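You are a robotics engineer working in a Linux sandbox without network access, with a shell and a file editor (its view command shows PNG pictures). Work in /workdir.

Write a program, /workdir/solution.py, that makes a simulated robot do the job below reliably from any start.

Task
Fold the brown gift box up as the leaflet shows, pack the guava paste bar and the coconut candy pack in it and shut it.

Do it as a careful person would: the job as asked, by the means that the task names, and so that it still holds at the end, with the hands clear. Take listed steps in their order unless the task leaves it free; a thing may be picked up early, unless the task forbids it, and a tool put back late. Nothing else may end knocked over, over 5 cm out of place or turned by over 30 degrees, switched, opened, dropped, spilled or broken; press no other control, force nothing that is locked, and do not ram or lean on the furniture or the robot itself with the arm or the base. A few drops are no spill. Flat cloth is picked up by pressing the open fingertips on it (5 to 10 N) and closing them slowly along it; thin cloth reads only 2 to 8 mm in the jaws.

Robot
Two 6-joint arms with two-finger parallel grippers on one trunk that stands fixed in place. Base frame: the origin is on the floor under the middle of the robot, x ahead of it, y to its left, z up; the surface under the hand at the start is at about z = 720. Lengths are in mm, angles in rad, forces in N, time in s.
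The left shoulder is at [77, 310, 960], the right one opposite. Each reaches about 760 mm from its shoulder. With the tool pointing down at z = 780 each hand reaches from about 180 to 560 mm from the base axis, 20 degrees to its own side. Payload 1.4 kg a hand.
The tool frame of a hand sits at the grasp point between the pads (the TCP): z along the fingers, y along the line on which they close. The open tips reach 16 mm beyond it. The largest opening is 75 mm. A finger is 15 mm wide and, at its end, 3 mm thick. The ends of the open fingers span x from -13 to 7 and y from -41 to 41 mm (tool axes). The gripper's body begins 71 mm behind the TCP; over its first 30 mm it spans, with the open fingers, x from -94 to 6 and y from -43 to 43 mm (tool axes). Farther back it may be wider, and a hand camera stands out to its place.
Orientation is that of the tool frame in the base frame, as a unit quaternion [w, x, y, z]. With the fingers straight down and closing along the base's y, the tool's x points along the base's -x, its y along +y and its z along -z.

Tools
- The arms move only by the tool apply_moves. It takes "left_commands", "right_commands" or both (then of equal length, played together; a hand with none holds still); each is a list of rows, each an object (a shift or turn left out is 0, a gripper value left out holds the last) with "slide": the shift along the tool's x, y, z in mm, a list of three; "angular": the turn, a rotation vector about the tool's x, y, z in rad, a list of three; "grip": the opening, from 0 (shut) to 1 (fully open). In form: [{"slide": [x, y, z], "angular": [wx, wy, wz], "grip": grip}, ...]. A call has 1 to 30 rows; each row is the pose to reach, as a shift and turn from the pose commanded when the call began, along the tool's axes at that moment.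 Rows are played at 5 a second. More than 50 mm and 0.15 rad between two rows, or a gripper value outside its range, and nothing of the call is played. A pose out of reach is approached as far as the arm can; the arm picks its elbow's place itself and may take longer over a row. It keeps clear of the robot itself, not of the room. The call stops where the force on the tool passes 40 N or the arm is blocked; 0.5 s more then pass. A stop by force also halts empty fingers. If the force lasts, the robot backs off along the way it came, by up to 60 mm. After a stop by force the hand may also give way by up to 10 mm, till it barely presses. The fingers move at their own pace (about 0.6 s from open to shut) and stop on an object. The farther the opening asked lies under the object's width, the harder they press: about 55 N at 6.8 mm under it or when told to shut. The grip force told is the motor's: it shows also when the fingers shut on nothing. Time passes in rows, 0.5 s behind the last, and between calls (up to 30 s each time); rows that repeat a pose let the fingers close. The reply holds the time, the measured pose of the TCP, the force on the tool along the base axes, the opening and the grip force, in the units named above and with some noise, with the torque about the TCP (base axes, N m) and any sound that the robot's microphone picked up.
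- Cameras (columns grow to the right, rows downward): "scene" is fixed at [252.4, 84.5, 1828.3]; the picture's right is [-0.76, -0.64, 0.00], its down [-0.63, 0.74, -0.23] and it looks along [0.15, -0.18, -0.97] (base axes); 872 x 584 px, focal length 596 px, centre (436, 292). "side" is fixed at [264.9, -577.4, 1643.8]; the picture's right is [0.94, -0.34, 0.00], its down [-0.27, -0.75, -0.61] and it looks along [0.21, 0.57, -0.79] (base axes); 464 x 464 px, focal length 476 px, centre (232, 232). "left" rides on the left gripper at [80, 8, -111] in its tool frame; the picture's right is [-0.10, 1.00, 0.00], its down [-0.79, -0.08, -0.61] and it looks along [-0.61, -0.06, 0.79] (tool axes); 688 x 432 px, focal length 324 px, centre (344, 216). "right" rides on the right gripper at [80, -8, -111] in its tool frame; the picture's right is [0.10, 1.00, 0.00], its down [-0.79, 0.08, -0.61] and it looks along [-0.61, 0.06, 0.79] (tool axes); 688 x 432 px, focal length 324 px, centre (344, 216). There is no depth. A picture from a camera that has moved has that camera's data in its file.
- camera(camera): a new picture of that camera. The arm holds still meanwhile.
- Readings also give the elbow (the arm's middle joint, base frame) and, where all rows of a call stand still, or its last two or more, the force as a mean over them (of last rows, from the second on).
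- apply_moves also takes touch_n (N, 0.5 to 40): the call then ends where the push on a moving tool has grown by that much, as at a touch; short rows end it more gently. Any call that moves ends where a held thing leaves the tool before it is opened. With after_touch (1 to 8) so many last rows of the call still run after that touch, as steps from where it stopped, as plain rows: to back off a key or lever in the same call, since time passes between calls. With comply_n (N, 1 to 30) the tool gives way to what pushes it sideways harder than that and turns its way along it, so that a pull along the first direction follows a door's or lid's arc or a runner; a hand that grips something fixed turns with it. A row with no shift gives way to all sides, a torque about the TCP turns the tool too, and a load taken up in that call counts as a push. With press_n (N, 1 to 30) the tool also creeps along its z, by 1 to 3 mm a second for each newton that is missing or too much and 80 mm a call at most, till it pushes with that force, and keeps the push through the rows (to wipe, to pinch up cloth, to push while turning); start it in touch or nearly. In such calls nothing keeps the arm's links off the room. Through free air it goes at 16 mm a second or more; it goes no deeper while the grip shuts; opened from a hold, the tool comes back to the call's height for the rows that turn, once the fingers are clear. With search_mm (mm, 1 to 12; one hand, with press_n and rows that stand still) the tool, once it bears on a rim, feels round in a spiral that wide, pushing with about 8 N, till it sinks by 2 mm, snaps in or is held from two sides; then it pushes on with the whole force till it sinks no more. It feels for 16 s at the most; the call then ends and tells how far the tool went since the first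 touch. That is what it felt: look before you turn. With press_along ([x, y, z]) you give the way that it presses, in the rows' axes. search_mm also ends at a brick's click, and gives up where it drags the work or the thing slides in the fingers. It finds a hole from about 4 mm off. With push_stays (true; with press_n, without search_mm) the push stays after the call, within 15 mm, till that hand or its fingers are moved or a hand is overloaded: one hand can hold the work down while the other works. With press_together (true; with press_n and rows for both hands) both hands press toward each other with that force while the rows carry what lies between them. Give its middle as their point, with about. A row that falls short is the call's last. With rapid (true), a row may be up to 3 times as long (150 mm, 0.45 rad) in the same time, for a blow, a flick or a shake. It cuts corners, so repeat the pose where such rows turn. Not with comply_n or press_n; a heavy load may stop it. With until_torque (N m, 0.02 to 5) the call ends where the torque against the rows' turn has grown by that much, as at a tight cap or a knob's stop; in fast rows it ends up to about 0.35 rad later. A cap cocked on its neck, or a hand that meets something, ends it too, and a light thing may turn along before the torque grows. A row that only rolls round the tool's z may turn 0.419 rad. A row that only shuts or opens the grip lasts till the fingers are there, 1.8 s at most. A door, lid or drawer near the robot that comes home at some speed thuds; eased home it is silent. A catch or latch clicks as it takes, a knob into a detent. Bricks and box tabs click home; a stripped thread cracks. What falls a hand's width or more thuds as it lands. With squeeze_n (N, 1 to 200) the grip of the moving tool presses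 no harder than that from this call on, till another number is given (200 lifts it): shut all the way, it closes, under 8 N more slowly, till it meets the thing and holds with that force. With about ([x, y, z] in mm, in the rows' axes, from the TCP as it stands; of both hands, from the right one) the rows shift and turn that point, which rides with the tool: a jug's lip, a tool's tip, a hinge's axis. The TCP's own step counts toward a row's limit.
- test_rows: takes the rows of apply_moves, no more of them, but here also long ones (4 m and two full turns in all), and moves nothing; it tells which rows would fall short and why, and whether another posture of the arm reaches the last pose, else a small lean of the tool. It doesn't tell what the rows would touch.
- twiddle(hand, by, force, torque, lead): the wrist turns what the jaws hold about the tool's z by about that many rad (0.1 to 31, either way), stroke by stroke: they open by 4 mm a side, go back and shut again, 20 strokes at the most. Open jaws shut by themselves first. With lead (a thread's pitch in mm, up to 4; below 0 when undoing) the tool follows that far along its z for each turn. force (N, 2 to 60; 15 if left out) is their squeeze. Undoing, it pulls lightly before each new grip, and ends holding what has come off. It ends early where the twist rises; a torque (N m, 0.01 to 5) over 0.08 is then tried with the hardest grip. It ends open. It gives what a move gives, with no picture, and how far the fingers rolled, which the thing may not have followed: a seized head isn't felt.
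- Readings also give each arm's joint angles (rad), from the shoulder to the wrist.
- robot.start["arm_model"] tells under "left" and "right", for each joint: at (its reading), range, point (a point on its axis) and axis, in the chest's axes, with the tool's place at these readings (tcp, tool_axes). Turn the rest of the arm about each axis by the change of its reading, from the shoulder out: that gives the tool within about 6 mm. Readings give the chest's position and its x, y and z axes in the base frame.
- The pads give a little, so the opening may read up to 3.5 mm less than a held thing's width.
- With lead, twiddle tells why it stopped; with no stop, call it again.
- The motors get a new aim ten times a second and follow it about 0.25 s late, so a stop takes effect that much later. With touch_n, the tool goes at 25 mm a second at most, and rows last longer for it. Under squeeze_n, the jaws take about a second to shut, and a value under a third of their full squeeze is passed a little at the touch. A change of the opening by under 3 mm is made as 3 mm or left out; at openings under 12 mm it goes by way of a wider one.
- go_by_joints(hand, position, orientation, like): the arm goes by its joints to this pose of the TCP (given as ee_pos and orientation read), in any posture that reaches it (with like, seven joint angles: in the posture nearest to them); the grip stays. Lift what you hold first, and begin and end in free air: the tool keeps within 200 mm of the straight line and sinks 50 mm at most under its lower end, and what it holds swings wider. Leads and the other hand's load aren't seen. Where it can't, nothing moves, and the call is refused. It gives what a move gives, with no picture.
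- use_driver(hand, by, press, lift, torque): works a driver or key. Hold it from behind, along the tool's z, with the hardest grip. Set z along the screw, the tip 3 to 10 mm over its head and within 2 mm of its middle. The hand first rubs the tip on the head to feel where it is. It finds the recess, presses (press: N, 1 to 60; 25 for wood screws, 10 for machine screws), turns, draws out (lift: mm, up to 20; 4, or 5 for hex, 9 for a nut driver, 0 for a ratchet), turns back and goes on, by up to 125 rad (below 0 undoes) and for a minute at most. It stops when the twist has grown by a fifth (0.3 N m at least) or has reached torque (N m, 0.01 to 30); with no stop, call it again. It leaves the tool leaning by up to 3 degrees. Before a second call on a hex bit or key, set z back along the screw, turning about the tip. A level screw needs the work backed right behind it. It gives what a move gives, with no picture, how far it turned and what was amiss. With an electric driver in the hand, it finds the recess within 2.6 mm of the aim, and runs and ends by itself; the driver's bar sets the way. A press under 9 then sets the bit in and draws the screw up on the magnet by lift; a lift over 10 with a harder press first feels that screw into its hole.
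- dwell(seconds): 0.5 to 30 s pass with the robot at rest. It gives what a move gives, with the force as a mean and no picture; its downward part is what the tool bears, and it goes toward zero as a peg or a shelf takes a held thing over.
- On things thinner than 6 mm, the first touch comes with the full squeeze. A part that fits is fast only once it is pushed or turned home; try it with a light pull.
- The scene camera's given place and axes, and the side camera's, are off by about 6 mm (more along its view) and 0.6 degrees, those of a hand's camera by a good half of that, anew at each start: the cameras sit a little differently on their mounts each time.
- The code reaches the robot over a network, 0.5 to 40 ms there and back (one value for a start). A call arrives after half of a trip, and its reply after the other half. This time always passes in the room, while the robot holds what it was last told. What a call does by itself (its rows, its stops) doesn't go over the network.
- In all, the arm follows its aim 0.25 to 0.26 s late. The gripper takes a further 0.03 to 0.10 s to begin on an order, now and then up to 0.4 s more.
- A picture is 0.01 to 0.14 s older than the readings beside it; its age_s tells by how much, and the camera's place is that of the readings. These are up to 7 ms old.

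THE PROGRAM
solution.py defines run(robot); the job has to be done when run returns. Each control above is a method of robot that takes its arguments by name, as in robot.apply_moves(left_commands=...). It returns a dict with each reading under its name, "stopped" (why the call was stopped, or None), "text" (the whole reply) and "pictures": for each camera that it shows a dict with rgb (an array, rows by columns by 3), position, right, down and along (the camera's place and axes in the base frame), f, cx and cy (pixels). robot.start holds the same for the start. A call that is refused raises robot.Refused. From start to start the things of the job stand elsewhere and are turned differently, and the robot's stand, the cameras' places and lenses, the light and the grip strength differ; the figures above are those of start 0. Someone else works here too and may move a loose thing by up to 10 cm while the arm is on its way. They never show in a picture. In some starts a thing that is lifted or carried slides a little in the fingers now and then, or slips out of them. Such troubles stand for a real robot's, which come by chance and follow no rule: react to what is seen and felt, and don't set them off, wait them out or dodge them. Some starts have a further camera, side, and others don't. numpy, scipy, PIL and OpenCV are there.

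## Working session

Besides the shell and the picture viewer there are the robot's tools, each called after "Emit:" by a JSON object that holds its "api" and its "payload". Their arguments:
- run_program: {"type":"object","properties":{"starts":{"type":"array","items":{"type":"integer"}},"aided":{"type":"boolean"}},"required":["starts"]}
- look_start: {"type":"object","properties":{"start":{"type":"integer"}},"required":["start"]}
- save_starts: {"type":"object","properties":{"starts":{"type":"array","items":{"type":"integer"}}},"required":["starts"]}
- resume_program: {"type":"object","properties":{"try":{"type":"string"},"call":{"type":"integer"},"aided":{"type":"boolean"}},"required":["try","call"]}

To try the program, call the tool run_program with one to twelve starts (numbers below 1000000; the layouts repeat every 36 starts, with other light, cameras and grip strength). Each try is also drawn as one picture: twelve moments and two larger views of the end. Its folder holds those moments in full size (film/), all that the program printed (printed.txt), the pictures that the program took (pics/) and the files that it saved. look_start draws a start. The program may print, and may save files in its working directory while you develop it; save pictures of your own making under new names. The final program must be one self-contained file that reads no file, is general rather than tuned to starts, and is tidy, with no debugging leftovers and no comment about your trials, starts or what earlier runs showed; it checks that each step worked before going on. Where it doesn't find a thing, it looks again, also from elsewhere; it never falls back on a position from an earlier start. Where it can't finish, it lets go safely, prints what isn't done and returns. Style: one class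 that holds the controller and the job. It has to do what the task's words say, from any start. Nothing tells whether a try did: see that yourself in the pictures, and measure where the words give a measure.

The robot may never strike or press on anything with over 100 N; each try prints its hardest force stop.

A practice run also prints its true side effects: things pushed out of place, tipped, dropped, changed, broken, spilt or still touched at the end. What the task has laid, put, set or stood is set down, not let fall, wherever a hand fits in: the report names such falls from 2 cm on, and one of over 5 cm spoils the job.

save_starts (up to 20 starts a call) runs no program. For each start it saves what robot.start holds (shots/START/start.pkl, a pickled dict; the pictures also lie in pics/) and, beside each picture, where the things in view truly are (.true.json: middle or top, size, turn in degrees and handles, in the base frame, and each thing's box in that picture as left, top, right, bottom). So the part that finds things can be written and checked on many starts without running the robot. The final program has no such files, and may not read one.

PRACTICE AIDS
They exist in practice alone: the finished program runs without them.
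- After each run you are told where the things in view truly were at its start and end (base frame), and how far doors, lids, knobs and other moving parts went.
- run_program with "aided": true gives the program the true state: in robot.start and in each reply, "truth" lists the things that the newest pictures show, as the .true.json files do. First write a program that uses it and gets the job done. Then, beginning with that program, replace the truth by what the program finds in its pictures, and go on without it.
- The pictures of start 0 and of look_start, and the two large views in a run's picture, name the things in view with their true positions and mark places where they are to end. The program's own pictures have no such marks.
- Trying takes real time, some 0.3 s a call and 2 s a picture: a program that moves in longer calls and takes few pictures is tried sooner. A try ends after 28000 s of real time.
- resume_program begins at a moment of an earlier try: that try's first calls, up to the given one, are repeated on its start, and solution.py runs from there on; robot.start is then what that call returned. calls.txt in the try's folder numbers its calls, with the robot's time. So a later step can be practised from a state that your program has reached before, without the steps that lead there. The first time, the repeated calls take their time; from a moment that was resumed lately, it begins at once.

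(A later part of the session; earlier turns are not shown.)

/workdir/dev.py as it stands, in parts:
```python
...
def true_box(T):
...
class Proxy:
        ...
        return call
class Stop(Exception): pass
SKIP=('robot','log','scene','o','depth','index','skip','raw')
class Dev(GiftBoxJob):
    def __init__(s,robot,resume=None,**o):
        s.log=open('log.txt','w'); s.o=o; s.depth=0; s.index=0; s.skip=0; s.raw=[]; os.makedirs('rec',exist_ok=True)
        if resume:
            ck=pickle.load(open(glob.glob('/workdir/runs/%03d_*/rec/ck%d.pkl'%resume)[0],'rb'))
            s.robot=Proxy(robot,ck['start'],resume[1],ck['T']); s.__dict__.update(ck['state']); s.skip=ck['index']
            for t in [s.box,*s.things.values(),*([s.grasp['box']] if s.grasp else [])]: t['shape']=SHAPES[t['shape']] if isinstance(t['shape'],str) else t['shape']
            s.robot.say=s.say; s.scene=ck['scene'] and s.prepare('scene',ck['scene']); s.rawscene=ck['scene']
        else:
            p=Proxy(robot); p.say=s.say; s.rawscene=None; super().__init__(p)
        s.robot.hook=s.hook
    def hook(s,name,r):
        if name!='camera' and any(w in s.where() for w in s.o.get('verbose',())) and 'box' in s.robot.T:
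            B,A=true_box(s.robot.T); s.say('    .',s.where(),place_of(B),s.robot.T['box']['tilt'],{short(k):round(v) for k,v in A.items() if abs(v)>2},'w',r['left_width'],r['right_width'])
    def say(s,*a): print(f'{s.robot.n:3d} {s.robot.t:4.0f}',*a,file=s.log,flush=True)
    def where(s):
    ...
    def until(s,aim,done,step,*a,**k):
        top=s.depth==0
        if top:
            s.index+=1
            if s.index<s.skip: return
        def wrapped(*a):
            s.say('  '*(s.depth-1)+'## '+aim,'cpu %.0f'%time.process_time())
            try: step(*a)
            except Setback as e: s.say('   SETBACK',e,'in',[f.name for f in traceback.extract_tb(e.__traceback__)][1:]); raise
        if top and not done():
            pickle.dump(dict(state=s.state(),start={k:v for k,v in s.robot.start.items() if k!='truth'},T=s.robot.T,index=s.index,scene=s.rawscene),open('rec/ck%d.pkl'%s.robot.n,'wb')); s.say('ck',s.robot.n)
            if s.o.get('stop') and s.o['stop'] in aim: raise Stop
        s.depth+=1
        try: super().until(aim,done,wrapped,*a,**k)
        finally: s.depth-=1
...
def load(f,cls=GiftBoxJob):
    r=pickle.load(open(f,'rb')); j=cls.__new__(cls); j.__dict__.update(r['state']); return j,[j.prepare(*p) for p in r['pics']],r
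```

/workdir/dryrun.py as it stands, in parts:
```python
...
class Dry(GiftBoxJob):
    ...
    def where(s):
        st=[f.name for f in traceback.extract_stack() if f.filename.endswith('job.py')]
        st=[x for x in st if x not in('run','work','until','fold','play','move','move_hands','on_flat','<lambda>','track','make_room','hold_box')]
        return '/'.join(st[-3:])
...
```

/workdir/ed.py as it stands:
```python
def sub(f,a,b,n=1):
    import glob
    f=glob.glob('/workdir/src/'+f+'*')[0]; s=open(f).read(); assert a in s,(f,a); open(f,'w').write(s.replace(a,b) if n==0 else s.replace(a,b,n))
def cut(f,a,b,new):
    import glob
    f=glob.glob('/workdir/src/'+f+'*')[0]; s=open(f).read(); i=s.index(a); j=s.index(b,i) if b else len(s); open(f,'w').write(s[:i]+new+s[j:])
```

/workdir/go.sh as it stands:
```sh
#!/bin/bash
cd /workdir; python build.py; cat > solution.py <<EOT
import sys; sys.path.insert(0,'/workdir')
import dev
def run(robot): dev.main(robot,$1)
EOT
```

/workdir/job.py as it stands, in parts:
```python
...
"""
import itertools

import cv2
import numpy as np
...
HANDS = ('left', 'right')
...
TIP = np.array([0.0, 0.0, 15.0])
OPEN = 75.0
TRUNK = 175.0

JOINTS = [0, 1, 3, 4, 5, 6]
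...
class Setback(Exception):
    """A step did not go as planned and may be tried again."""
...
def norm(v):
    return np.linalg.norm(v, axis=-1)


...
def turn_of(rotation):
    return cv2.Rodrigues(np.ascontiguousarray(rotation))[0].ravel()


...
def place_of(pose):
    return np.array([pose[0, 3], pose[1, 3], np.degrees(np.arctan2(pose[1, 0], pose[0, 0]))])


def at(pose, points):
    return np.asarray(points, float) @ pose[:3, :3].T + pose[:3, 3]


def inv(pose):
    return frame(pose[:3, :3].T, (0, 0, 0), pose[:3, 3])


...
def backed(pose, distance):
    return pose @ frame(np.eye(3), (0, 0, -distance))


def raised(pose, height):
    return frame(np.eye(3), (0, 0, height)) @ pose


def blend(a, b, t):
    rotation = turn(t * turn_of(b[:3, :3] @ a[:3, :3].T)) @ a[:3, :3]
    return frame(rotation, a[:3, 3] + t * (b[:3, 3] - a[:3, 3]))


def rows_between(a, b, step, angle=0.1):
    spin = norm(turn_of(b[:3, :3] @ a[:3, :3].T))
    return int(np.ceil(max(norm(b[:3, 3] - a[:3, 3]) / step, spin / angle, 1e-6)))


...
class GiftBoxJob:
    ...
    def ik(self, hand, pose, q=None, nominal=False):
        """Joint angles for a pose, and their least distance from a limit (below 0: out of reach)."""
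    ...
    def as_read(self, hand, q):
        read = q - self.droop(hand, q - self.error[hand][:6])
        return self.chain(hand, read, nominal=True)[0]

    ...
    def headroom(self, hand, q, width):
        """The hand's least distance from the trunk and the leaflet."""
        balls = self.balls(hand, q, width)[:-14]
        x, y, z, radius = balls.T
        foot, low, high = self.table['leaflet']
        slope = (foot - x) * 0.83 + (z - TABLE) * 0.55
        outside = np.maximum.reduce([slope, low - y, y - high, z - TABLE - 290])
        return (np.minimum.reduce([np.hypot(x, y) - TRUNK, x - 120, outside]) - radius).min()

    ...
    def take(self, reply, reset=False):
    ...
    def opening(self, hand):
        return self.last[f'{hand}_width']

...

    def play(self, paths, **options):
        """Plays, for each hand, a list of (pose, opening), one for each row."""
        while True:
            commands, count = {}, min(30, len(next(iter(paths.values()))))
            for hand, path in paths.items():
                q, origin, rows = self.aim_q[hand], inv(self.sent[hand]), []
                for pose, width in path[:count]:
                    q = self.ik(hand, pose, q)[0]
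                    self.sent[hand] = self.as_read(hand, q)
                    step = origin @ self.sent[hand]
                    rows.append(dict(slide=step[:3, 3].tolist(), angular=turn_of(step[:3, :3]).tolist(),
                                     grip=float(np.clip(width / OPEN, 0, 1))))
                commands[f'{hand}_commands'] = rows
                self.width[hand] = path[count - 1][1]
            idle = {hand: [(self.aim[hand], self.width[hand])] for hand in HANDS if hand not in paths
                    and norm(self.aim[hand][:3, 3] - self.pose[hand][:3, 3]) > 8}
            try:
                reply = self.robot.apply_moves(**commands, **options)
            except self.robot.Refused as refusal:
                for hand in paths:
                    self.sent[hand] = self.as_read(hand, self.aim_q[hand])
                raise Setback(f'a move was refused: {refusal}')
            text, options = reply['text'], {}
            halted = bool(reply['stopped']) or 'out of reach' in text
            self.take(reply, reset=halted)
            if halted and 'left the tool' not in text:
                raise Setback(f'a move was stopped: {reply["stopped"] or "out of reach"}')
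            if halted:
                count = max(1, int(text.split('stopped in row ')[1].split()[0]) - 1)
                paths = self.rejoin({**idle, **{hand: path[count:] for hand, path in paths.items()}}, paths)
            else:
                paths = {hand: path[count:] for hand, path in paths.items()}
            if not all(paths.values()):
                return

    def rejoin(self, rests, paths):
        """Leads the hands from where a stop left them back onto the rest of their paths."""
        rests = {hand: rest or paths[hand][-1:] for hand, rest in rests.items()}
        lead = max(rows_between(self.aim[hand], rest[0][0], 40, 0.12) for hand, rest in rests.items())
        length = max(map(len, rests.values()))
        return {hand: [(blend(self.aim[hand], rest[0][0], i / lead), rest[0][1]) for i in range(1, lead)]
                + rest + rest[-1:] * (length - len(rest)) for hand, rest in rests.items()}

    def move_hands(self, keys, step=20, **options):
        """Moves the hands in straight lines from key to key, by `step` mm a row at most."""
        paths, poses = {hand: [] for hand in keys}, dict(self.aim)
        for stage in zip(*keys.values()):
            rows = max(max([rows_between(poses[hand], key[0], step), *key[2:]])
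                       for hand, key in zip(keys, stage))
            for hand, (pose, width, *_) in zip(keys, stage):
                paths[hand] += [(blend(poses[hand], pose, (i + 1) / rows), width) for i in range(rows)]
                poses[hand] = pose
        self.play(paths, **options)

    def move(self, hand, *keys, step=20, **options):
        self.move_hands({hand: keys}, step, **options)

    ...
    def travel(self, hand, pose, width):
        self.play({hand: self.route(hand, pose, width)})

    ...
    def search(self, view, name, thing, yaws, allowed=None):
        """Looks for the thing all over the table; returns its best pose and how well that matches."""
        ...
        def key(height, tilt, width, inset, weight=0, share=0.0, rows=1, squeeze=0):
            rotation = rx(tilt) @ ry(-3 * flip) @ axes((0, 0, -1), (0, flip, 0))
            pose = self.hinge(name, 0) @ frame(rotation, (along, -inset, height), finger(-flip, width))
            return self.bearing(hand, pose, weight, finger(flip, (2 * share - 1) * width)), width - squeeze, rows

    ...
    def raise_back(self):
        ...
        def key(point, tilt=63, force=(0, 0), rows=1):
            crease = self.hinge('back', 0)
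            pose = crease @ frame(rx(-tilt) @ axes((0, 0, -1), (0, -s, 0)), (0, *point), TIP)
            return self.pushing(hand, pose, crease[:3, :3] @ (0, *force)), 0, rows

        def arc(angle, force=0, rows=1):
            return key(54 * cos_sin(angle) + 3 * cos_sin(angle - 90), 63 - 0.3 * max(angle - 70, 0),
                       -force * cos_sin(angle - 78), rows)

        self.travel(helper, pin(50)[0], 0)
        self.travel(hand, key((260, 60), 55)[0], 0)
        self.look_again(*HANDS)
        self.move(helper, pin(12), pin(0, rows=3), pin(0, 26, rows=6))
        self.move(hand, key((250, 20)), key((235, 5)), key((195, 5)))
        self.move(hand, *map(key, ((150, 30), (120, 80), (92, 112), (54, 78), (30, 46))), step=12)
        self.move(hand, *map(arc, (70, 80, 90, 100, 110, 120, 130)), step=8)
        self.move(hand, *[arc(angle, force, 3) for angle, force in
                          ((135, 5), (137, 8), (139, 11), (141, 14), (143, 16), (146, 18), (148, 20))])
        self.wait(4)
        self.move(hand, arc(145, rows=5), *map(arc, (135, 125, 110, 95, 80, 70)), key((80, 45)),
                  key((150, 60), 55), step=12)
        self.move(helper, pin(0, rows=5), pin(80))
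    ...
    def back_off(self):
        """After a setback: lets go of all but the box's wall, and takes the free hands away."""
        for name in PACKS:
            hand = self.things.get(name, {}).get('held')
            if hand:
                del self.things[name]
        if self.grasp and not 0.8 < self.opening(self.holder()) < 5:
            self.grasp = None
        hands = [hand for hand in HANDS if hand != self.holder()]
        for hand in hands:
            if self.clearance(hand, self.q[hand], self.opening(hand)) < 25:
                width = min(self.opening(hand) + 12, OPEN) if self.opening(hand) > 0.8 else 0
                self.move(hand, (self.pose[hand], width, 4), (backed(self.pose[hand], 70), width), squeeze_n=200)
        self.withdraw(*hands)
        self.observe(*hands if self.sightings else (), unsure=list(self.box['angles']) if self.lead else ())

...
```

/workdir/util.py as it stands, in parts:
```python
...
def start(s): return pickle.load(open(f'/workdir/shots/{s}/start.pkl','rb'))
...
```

View /workdir/runs/063_start7/film.png

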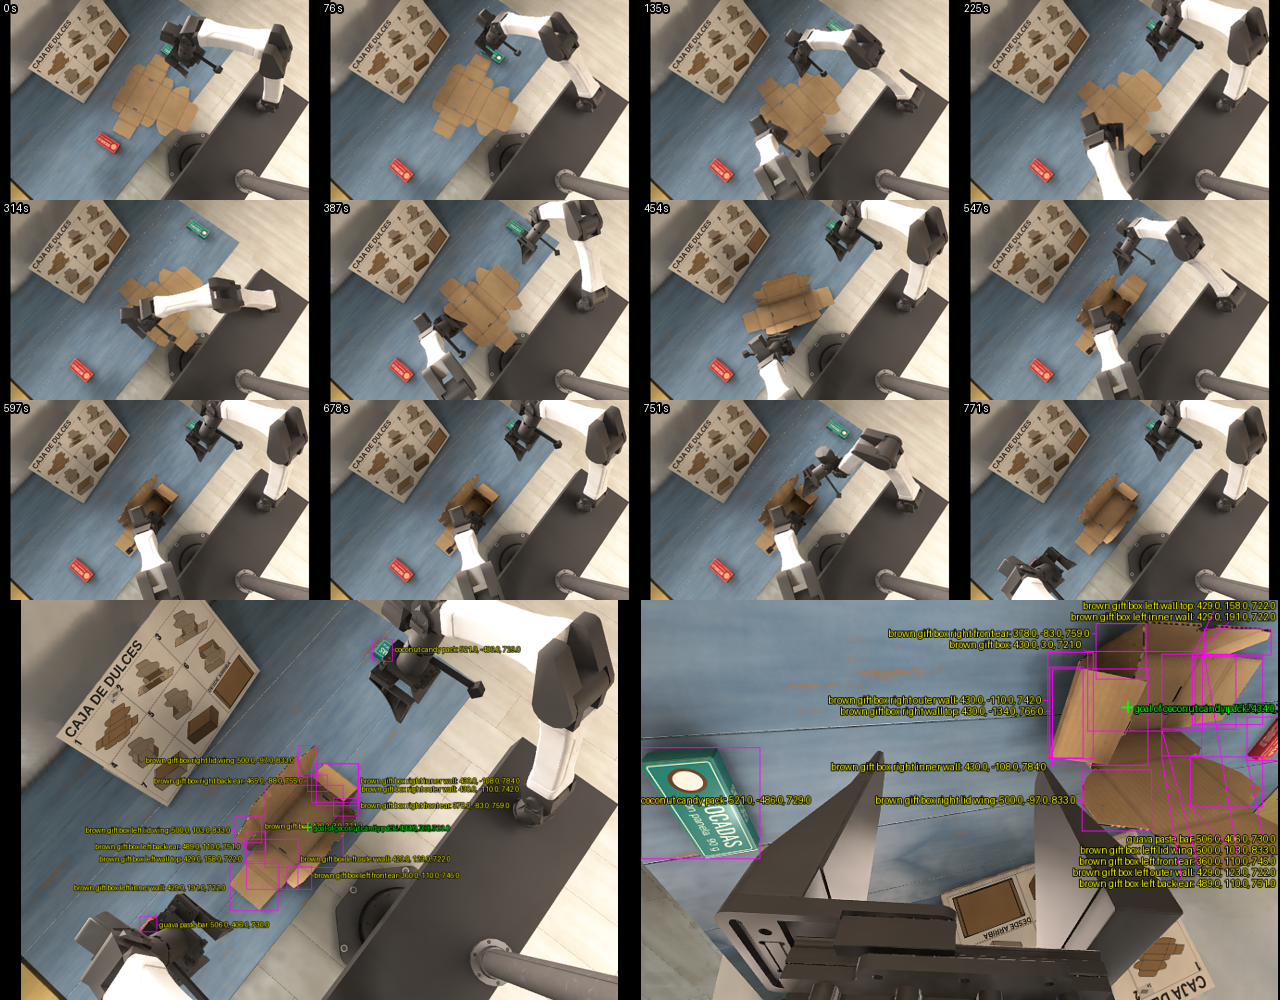

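```bash
cd /workdir && cat ed.py && python - <<'E'
from ed import *
sub('a',"TRUNK = 175.0\n","# The trunk's radius, and the front face and top of the plate that carries the arms.\nTRUNK, PLATE_FRONT, PLATE_TOP = 175.0, 160.0, 895.0\n")
sub('b',"""        return (np.minimum.reduce([np.hypot(x, y) - TRUNK, x - 120, outside]) - radius).min()""",
"""        plate = np.maximum(x - PLATE_FRONT, z - PLATE_TOP)
        return (np.minimum.reduce([np.hypot(x, y) - TRUNK, x - 120, plate, outside]) - radius).min()""")
cut('b',"    def play(self","    def rejoin(",'''    def play(self, paths, **options):
        """Plays, for each hand, a list of (pose, opening), one for each row."""
        halts = 0
        while all(paths.values()):
            commands, count = {}, min(30, len(next(iter(paths.values()))))
            for hand, path in paths.items():
                q, origin, rows = self.aim_q[hand], inv(self.sent[hand]), []
                for pose, width in path[:count]:
                    q = self.ik(hand, pose, q)[0]
                    self.sent[hand] = self.as_read(hand, q)
                    step = origin @ self.sent[hand]
                    rows.append(dict(slide=step[:3, 3].tolist(), angular=turn_of(step[:3, :3]).tolist(),
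                                     grip=float(np.clip(width / OPEN, 0, 1))))
                commands[f'{hand}_commands'] = rows
                self.width[hand] = path[count - 1][1]
            idle = {hand: [(self.aim[hand], self.width[hand])] for hand in HANDS if hand not in paths
                    and norm(self.aim[hand][:3, 3] - self.pose[hand][:3, 3]) > 8}
            try:
                reply = self.robot.apply_moves(**commands, **options)
            except self.robot.Refused as refusal:
                for hand in paths:
                    self.sent[hand] = self.as_read(hand, self.aim_q[hand])
                raise Setback(f'a move was refused: {refusal}')
            text, options = reply['text'], {}
            short = re.search(r'out of reach.*?row (\\d+)', text)
            freed = re.search(r'stopped in row (\\d+).*left the tool', text)
            self.take(reply, reset=bool(reply['stopped'] or short))
            halts += bool(short) + 0.2 * bool(freed)
            if halts > 3 or reply['stopped'] and not (freed or short):
                raise Setback(f'a move was stopped: {reply["stopped"] or "out of reach"}')
            if short or freed:
                count = int(short[1]) if short else max(1, int(freed[1]) - 1)
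            paths = {hand: path[count:] or (path[-1:] if freed else []) for hand, path in paths.items()}
            if (short or freed) and all(paths.values()):
                paths = self.rejoin({**idle, **paths})

''')
cut('b',"    def rejoin(","    def move_hands(",'''    def rejoin(self, rests):
        """Leads the hands from where a stop left them back onto the rest of their paths."""
        lead = max(rows_between(self.aim[hand], rest[0][0], 40, 0.12) for hand, rest in rests.items())
        length = max(map(len, rests.values()))
        return {hand: [(blend(self.aim[hand], rest[0][0], i / lead), rest[0][1]) for i in range(1, lead)]
                + rest + rest[-1:] * (length - len(rest)) for hand, rest in rests.items()}

''')
sub('a',"import itertools\n","import itertools\nimport re\n")
sub('e',"""        self.travel(hand, key((260, 60), 55)[0], 0)""","""        self.travel(hand, key((260, 60), 50)[0], 0)""")
sub('e',"""key((250, 20)), key((235, 5)), key((195, 5)))""","""key((250, 20), 53), key((235, 5), 54), key((195, 5), 57))""")
sub('h',"""                self.move(hand, (self.pose[hand], width, 4), (backed(self.pose[hand], 70), width), squeeze_n=200)""",
"""                pose = self.pose[hand]
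                ways = backed(pose, 70), raised(backed(pose, 35), 50), raised(pose, 70)
                away = next((way for way in ways if self.ik(hand, way)[1] > 0.03), ways[-1])
                self.move(hand, (pose, width, 4), (away, width), squeeze_n=200)""")
E
python - <<'E'
s=open('/workdir/dev.py').read()
s=s.replace("""        if resume:
            ck=pickle.load(open(glob.glob('/workdir/runs/%03d_*/rec/ck%d.pkl'%resume)[0],'rb'))
            s.robot=Proxy(robot,ck['start'],resume[1],ck['T']);""","""        if robot.start.get('time',0)>0.5:
            S=os.path.basename(os.getcwd()).split('_')[1]; ck=None
            for f in sorted(glob.glob('/workdir/runs/*_%s/rec/ck*.pkl'%S))[::-1]:
                if int(os.path.basename(os.path.dirname(os.path.dirname(f)))[:3])<60: continue
                if resume and ('/%03d_'%resume) not in f: continue
                c=pickle.load(open(f,'rb')); L=c['state']['last']
                if abs(L['time']-robot.start['time'])<0.25 and all(np.abs(np.subtract(L[h+'_ee_pos'],robot.start[h+'_ee_pos'])).max()<1 for h in HANDS): ck=c; break
            print(f,file=s.log)
            s.robot=Proxy(robot,ck['start'],int(os.path.basename(f)[2:-4]),ck['T']);""")
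s=s.replace("""            s.robot.say=s.say; s.scene=""","""            for k,v in NEW.items(): s.__dict__.setdefault(k,copy.deepcopy(v))
            s.robot.say=s.say; s.scene=""")
s=s.replace("class Stop(Exception): pass","class Stop(Exception): pass\nNEW={}")
a=s.index("    def hook(s"); b=s.index("    def say(s")
s=s[:a]+'''    def loud(s):
        st=[f.name for f in traceback.extract_stack() if f.filename.endswith('job.py')]
        return any(w in st for w in s.o.get('verbose',()))
    def play(s,paths,**k):
        if not s.loud() or 'travel' in s.where() or 'withdraw' in s.where(): return super().play(paths,**k)
        n=s.o.get('split',30); L=len(next(iter(paths.values())))
        for i in range(0,L,n):
            super().play({h:p[i:i+n] for h,p in paths.items()},**k); k={}; s.trace(paths)
    def trace(s,hands):
        Bi=inv(s.box['pose']); txt=''
        for h in hands: txt+=f" {h[0]}{at(Bi,at(s.pose[h],TIP))} lag{Bi[:3,:3]@(at(s.aim[h],TIP)-at(s.pose[h],TIP))} w{s.opening(h):.1f}"
        if 'box' in s.robot.T:
            B,A=true_box(s.robot.T); o=s.__dict__.get('A0',{}); s.A0={**o,**A}
            txt+=f" box{place_of(B)} t{s.robot.T['box']['tilt']:.0f} "+' '.join(f'{short(k)}={v:.0f}' for k,v in A.items() if abs(v-o.get(k,0))>0.9)
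            for k,v in A.items():
                if abs(v-o.get(k,0))<=0.9: s.A0[k]=o.get(k,0)
        s.say('    .',s.where().split('/')[-1],txt)
        for cam in s.o.get('shots',()):
            pic=s.robot.r.camera(camera=cam)['pictures'][cam]; s.robot.n+=1
'''+s[b:]
s=s.replace("        s.robot.hook=s.hook\n","").replace("SKIP=('robot',","SKIP=('A0','robot',")
s=s.replace("""            if s.o.get('stop') and s.o['stop'] in aim: raise Stop""","""            if s.o.get('stop') and s.o['stop'] in aim: raise Stop
            s.o['count']=s.o.get('count',99)-1
            if s.o['count']<0: raise Stop""")
s=s.replace("""            s.say('  '*(s.depth-1)+'## '+aim,'cpu %.0f'%time.process_time())
""","""            s.say('  '*(s.depth-1)+'## '+aim,'cpu %.0f'%time.process_time())
            s.o['tries']=s.o.get('tries',999)-1
            if s.o['tries']<0: raise Stop
""")
open('/workdir/dev.py','w').write(s)
E
./go.sh "override=8,verbose=('roll_side','squeeze_side','seat_side','raise_side','stroke'),split=6,tries=1" && python dryrun.py 7 | tail -5
```

```text
def sub(f,a,b,n=1):
    import glob
    f=glob.glob('/workdir/src/'+f+'*')[0]; s=open(f).read(); assert a in s,(f,a); open(f,'w').write(s.replace(a,b) if n==0 else s.replace(a,b,n))
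def cut(f,a,b,new):
    import glob
    f=glob.glob('/workdir/src/'+f+'*')[0]; s=open(f).read(); i=s.index(a); j=s.index(b,i) if b else len(s); open(f,'w').write(s[:i]+new+s[j:])
== 7 The box is folded, packed and shut.
right [387.   7. 180.] 425 calls 333 sim 698 pics 131 cpu 6 +++++ +++++ g[490. 410.   0.] c[ 550. -350.   90.] S S -+++++++ -+++++++
    build_side/seat_side/travel:left clear 5.09 row16/20 other137 box5
```

Emit:
{"api": "resume_program", "payload": {"try": "063_start7", "call": 293, "aided": true}}

```text
start 7: the program ran to its end; ended at 610 s after 67 calls; force stops 0; side effects: sweets box front is still touched; picture: runs/064_start7/film.png
truly, at the start (base frame, mm): brown gift box middle [520.0, -36.0, 721.0], turned 102.0 degrees; guava paste bar middle [497.0, 243.0, 730.0], turned 7.0 degrees; brown gift box inside top [516.0, -37.0, 723.0], turned 102.0 degrees; coconut candy pack middle [537.0, -293.0, 729.0], turned 1.0 degrees; brown gift box left lid wing middle [379.0, -168.0, 721.0], turned to 0.0 degrees (shut 90.0, open 0.0); brown gift box left back ear middle [462.0, -158.0, 721.0], turned to 0.0 degrees (shut 90.0, open 0.0); brown gift box lid middle [359.0, -70.0, 721.0], turned to -0.0 degrees (shut 90.0, open 0.0); brown gift box back wall middle [438.0, -53.0, 721.0], turned to -0.0 degrees (shut 90.0, open 0.0); brown gift box tuck flap middle [283.0, -85.0, 721.0], turned to -0.0 degrees (shut 90.0, open 0.0); brown gift box left wall top middle [551.0, -188.0, 721.0], turned to -0.0 degrees (shut 90.0, open 0.0); brown gift box left outer wall middle [544.0, -154.0, 721.0], turned to -0.0 degrees (shut 90.0, open 0.0); brown gift box left inner wall middle [558.0, -221.0, 721.0], turned to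 -0.0 degrees (shut 90.0, open 0.0); brown gift box right lid wing middle [339.0, 28.0, 721.0], turned to 0.0 degrees (shut 90.0, open 0.0); brown gift box left front ear middle [621.0, -125.0, 721.0], turned to -0.0 degrees (shut 90.0, open 0.0); brown gift box right back ear middle [418.0, 52.0, 721.0], turned to 0.0 degrees (shut 90.0, open 0.0); brown gift box front wall middle [601.0, -20.0, 721.0], turned to 0.0 degrees (shut 90.0, open 0.0)
truly, at the end (base frame, mm): brown gift box middle [429.0, 8.0, 722.0], turned -90.0 degrees; guava paste bar middle [506.0, 406.0, 730.0], turned 0.0 degrees; brown gift box inside top [433.0, 8.0, 723.0], turned -90.0 degrees; coconut candy pack middle [521.0, -486.0, 729.0], turned 0.0 degrees; brown gift box left front ear middle [377.0, 115.0, 752.0], turned to 0.1 degrees (shut 90.0, open 0.0); brown gift box front wall middle [377.0, 8.0, 753.0], turned to 90.2 degrees (shut 90.0, open 0.0); brown gift box left outer wall middle [428.0, 128.0, 722.0], turned to 0.2 degrees (shut 90.0, open 0.0); brown gift box left wall top middle [428.0, 163.0, 722.0], turned to 0.0 degrees (shut 90.0, open 0.0); brown gift box left back ear middle [487.0, 115.0, 751.0], turned to -9.3 degrees (shut 90.0, open 0.0); brown gift box back wall middle [484.0, 8.0, 753.0], turned to 82.4 degrees (shut 90.0, open 0.0); brown gift box left lid wing middle [495.0, 108.0, 833.0], turned to 0.1 degrees (shut 90.0, open 0.0); brown gift box lid middle [495.0, 8.0, 833.0], turned to -0.4 degrees (shut 90.0, open 0.0); brown gift box right front ear middle [400.0, -78.0, 751.0], turned to 88.7 degrees (shut 90.0, open 0.0); brown gift box left inner wall middle [428.0, 197.0, 722.0], turned to -0.0 degrees (shut 90.0, open 0.0); brown gift box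 right back ear middle [463.0, -82.0, 754.0], turned to 76.1 degrees (shut 90.0, open 0.0); brown gift box right inner wall middle [429.0, -102.0, 783.0], turned to 65.2 degrees (shut 90.0, open 0.0)
truly, parts that move: brown gift box left lid wing turns from 90 (shut) to 0 (open) degrees: 0 at the start, 0 to 1.3 on the way, 0.1 at the end; brown gift box left back ear turns from 90 (shut) to 0 (open) degrees: 0 at the start, -22.4 to 0.1 on the way, -9.3 at the end; brown gift box lid turns from 90 (shut) to 0 (open) degrees: -0 at the start, -11.6 to 4.3 on the way, -0.4 at the end; brown gift box back wall turns from 90 (shut) to 0 (open) degrees: -0 at the start, -0 to 144.6 on the way, 82.4 at the end; brown gift box tuck flap turns from 90 (shut) to 0 (open) degrees: -0 at the start, -0 to 43.7 on the way, 16.8 at the end; brown gift box left wall top turns from 90 (shut) to 0 (open) degrees: -0 at the start, -0 to -0 on the way, 0 at the end; brown gift box left outer wall turns from 90 (shut) to 0 (open) degrees: -0 at the start, -0 to 1.2 on the way, 0.2 at the end; brown gift box left inner wall turns from 90 (shut) to 0 (open) degrees: -0 at the start, -0 to -0 on the way, -0 at the end
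```

```bash
cd /workdir && cut -c1-230 runs/064_start7/log.txt; sed -n '/^def box_panels/,/^def make_shape/p' src/a_head.py | head -0; grep -l click runs/0[45]*/log.txt
```

```text
/workdir/runs/063_start7/rec/ck293.pkl
293  516 ck 293
293  516 ## lock the right side wall cpu 1
296  518   obs build_side/raise_side/look_again [423.9   3.4 -90.2] r[-1.6 -1.9 -1.1] err[-8.6  1.1  0.2] Lbe=-9 back=73 front=88 Rfe=89
297  520     . work_wall  l[-51.9 -55.6  43.7] lag[-24.2 -22.  -22.3] w2.5 box[432.2   2.  -90.8] t0 Lbe=-9 back=73 front=88 Rfe=89
298  522     . work_wall  l[-51.6 -54.9  48.2] lag[-1.9  0.8  2.4] w2.5 box[430.5   3.5 -90.4] t1 front=87
299  523     . work_wall  l[-52.  -55.5  70.1] lag[-1.3  2.6  3.2] w2.5 box[426.8   4.  -90.2] t14 front=77
300  525     . raise_side  r[224.5 -20.9   4.3] lag[-2.8 -4.2  4.2] w0.0 box[426.   4. -90.] t14 
301  527     . raise_side  r[195.5 -17.4  14.2] lag[-7.5 -7.7  7.3] w0.0 box[425.   12.  -89.2] t12 Rbe=92 front=80 Router=5 Rstrip=3 Rinner=3
302  528     . work_wall  l[-56.3 -68.4  44.4] lag[-3.2  0.4 -5.9] w2.5 box[426.8   9.5 -89.4] t0 Router=7 Rstrip=5 Rinner=4
303  530     . work_wall  l[-57.9 -71.   42.6] lag[-28.6 -29.2 -26.7] w2.5 box[426.8   9.5 -89.4] t0 
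304  532     . work_wall  l[-59.  -75.9  39.2] lag[-54.5 -56.4 -45.6] w2.5 box[426.8   9.5 -89.4] t0 front=78
305  532     . work_wall  l[-59.9 -75.8  38.8] lag[-58.1 -61.9 -48.9] w2.5 box[426.8   9.5 -89.4] t0 
306  534     . raise_side  r[181.2  -9.5  49.9] lag[-4.9 -5.7  8. ] w0.0 box[426.8   9.5 -89.4] t0 Router=21 Rstrip=10 Rinner=9
307  536     . raise_side  r[165.5 -11.3  65.3] lag[-0.3 -3.9  7.1] w0.0 box[426.8   9.5 -89.4] t0 Router=38 Rstrip=5 Rinner=4
308  538     . raise_side  r[190.7 -11.6  23.6] lag[-1.2 -3.5  4.3] w0.0 box[426.8   9.5 -89.4] t0 Router=18 Rstrip=2 Rinner=2
309  540     . raise_side  r[246.3  -5.2  19.1] lag[-1.  -3.3  7.5] w0.0 box[426.8   9.5 -89.4] t0 Router=17
310  541     . raise_side  r[255.5  -4.9  69. ] lag[-1.  -2.6  3.9] w0.0 box[426.8   9.5 -89.4] t0 
311  542     . raise_side  r[254.7  -4.6  87.8] lag[-0.2 -2.8  3.6] w0.0 box[426.6   9.7 -89.6] t0 
312  544     . work_wall  l[-51.1 -51.2  41.4] lag[-46.3 -41.6 -45.8] w2.5 box[426.6   9.7 -89.6] t0 front=90
314  547     . straighten_back  r[79.8 89.  16.4] lag[-3.7 -4.7  3. ] w0.0 box[426.5   9.5 -89.6] t0 
315  549     . straighten_back  r[79.4 65.  25.4] lag[-3.3 -4.   7.3] w0.0 box[426.5   9.5 -89.6] t0 back=75
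316  550     . straighten_back  r[79.6 62.6 27. ] lag[-3.5 -4.9  6.7] w0.0 box[426.5   9.5 -89.6] t0 back=80
317  551     . straighten_back  r[97.  77.  26.5] lag[-0.9 -0.8  8.9] w0.0 box[426.5   9.5 -89.6] t0 
318  553     . straighten_back  r[136.6  76.3  46.2] lag[-0.4 -0.1  9.7] w0.0 box[426.5   9.5 -89.6] t0 
319  554     . straighten_back  r[158.5  78.2  61.1] lag[-2.2 -1.9  4.9] w0.0 box[426.5   9.5 -89.6] t0 
322  556   obs build_side/raise_side/look_again [418.1  10.7 -89.2] r[ 0.1 -2.6  0.1] err[-8.4  1.   0.4] Lbe=-9 back=80 front=90 Rfe=89
323  558     . raise_side  r[246.8  -8.5  21.5] lag[-4.8 -5.8  4.5] w0.0 box[426.5   9.5 -89.6] t0 
324  559     . raise_side  r[192.2 -10.   22.1] lag[-1.9 -5.1  2.2] w0.0 box[426.5   9.5 -89.6] t0 
325  561     . raise_side  r[183.5 -12.6  43.4] lag[-2.5 -2.7  6.6] w0.0 box[426.5   9.5 -89.6] t0 Router=26
326  562     . raise_side  r[161.9 -12.1  64.9] lag[-4.2 -3.1  8. ] w26.8 box[426.5   9.5 -89.6] t0 Router=47 Rstrip=5 Rinner=4
327  564     . raise_side  r[123.6 -10.9  73.3] lag[-3.8 -4.3  4.6] w59.5 box[426.5   9.5 -89.6] t0 Router=77
328  566     . raise_side  r[104.2 -11.7  74.5] lag[-3.6 -3.5  4.8] w59.5 box[426.5   9.5 -89.6] t0 Router=88
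329  566     . roll_side  r[ 94.8 -11.5  71.5] lag[-6.5 -5.4  6.8] w64.5 box[426.5   9.5 -89.6] t0 Router=90 Rstrip=13 Rinner=11 Rfe=90
330  567     . roll_side  r[ 88.2 -12.   69. ] lag[-8.  -6.2  7.4] w64.5 box[426.5   9.5 -89.6] t0 Rstrip=28 Rinner=12
331  568     . roll_side  r[ 78.8 -11.3  65.5] lag[-5.6 -7.1  7.1] w61.5 box[426.5   9.5 -89.6] t0 Rstrip=47
332  569     . roll_side  r[ 74.3 -11.3  63.8] lag[-3.6 -6.9  4.2] w58.5 box[426.5   9.5 -89.6] t0 Rstrip=58
333  570     . roll_side  r[ 69.9 -10.1  59. ] lag[-0.3 -6.7  2.5] w55.5 box[426.5   9.5 -89.6] t0 Rstrip=70 Rinner=14
334  571     . roll_side  r[68.9 -9.8 54.3] lag[ 1.5 -5.6  1.2] w50.5 box[426.5   9.5 -89.6] t0 Rbe=93 Rstrip=76 Rinner=19
335  572     . roll_side  r[70.6 -7.8 50.8] lag[ 1.1 -5.8 -1.3] w43.0 box[426.8   9.5 -89.4] t0 Rstrip=79 Rinner=29
336  573     . roll_side  r[71.5 -5.8 45.5] lag[ 1.6 -6.6 -2.3] w37.0 box[426.8   9.5 -89.4] t0 back=81 Rbe=94 Rstrip=81 Rinner=44
337  574     . roll_side  r[74.4 -3.8 40.1] lag[ 1.7 -7.8 -2. ] w30.5 box[426.8   9.5 -89.4] t0 Rstrip=83 Rinner=60
338  575     . squeeze_side  r[74.5  2.9 25.9] lag[ 2.3 -9.  -1.2] w30.2 box[426.8   9.5 -89.4] t0 Rbe=92 Rinner=72
339  576     . squeeze_side  r[74.3  4.1 14.5] lag[  2.5 -10.8  -1.7] w30.2 box[426.8   9.5 -89.4] t0 Rbe=91 Router=90 Rinner=78
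340  579     . squeeze_side  r[79.4  5.1 12.7] lag[-0.2 -7.3  1.7] w21.8 box[426.8   9.5 -89.4] t0 Rbe=90 Rstrip=78 Rinner=90
341  581    !! ['stopped in row 5 (right hand): the held thing left the tool; the commanded pose is now the measured one']
342  582     . squeeze_side  r[81.6  0.  16.9] lag[ 0.6 -2.2  1.4] w16.5 box[427.5   8.5 -89.6] t0 Rstrip=73 Rinner=100
343  584    !! ['stopped in row 2 (right hand): the held thing left the tool; the commanded pose is now the measured one']
344  585     . squeeze_side  r[83.3  0.3 17.1] lag[ 0.4 -2.5  2.2] w14.0 box[428.2   8.  -90. ] t0 Rstrip=70 Rinner=105
345  587     . squeeze_side  r[85.7  0.2 17.1] lag[ 0.4 -2.5  0.2] w8.8 box[428.2   8.  -90. ] t0 Rinner=110
346  588     . squeeze_side  r[86.1 -0.3 16.1] lag[  8.9 -17.7 -12.5] w8.8 box[428.2   8.  -90. ] t0 
347  590     . squeeze_side  r[85.3 -8.4 11.6] lag[ 9.7 -9.6 -8. ] w13.0 box[428.2   8.  -90. ] t0 Rinner=108
348  591     . squeeze_side  r[87.3 -7.7 11.5] lag[-1.1  5.4  5.8] w9.2 box[428.2   8.  -90. ] t0 Rstrip=69 Rinner=111
349  592     . squeeze_side  r[86.4 -9.1 11.1] lag[ 8.6 -8.9 -7.4] w9.2 box[428.2   8.  -90. ] t0 
350  594     . squeeze_side  r[ 87.3 -10.   10.2] lag[ 7.7 -7.9 -6.6] w13.2 box[428.2   8.  -90. ] t0 Rinner=109
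351  595     . squeeze_side  r[ 84.6 -10.4  10. ] lag[2.9 0.1 0.1] w30.2 box[428.2   8.  -90. ] t0 Rinner=99
352  597     . squeeze_side  r[ 88.1 -15.3  81. ] lag[-0.4  4.8  3.9] w30.2 box[428.2   8.  -90. ] t0 Rbe=88 Router=52 Rstrip=47 Rinner=65 Rfe=89
354  602     . seat_side  r[70.7 -4.  71. ] lag[  3.7  -1.4 -14.8] w0.0 box[428.2   8.  -90. ] t0 Rbe=91 Router=53 Rstrip=48 Rinner=69
355  604     . seat_side  r[69.4 -3.8 68.1] lag[ 15.5 -17.1 -54.5] w0.0 box[428.2   8.  -90. ] t0 Rbe=98 Router=56 Rstrip=43 Rinner=74
356  606     . seat_side  r[67.9 -3.6 69.4] lag[ 10.   -7.3 -25.4] w0.0 box[428.2   7.8 -90. ] t0 Rbe=101 Router=57
357  607     . seat_side  r[70.2 -3.3 91.2] lag[1.8 1.2 0.7] w0.0 box[428.2   7.8 -90. ] t0 Rbe=92 Router=52 Rinner=65
360  610   obs build_side [420.3  10.3 -89.6] r[-2.9 -0.1  2. ] err[-8.2  2.3  0.3] Lbe=-9 back=82 Rbe=76(+12) front=90 Rinner=65(+27) Rfe=89 OVERRIDE
360  610 ## lock the right side wall cpu 6
360  610 END cpu 6
runs/051_start15/log.txt
runs/054_start15/log.txt
```

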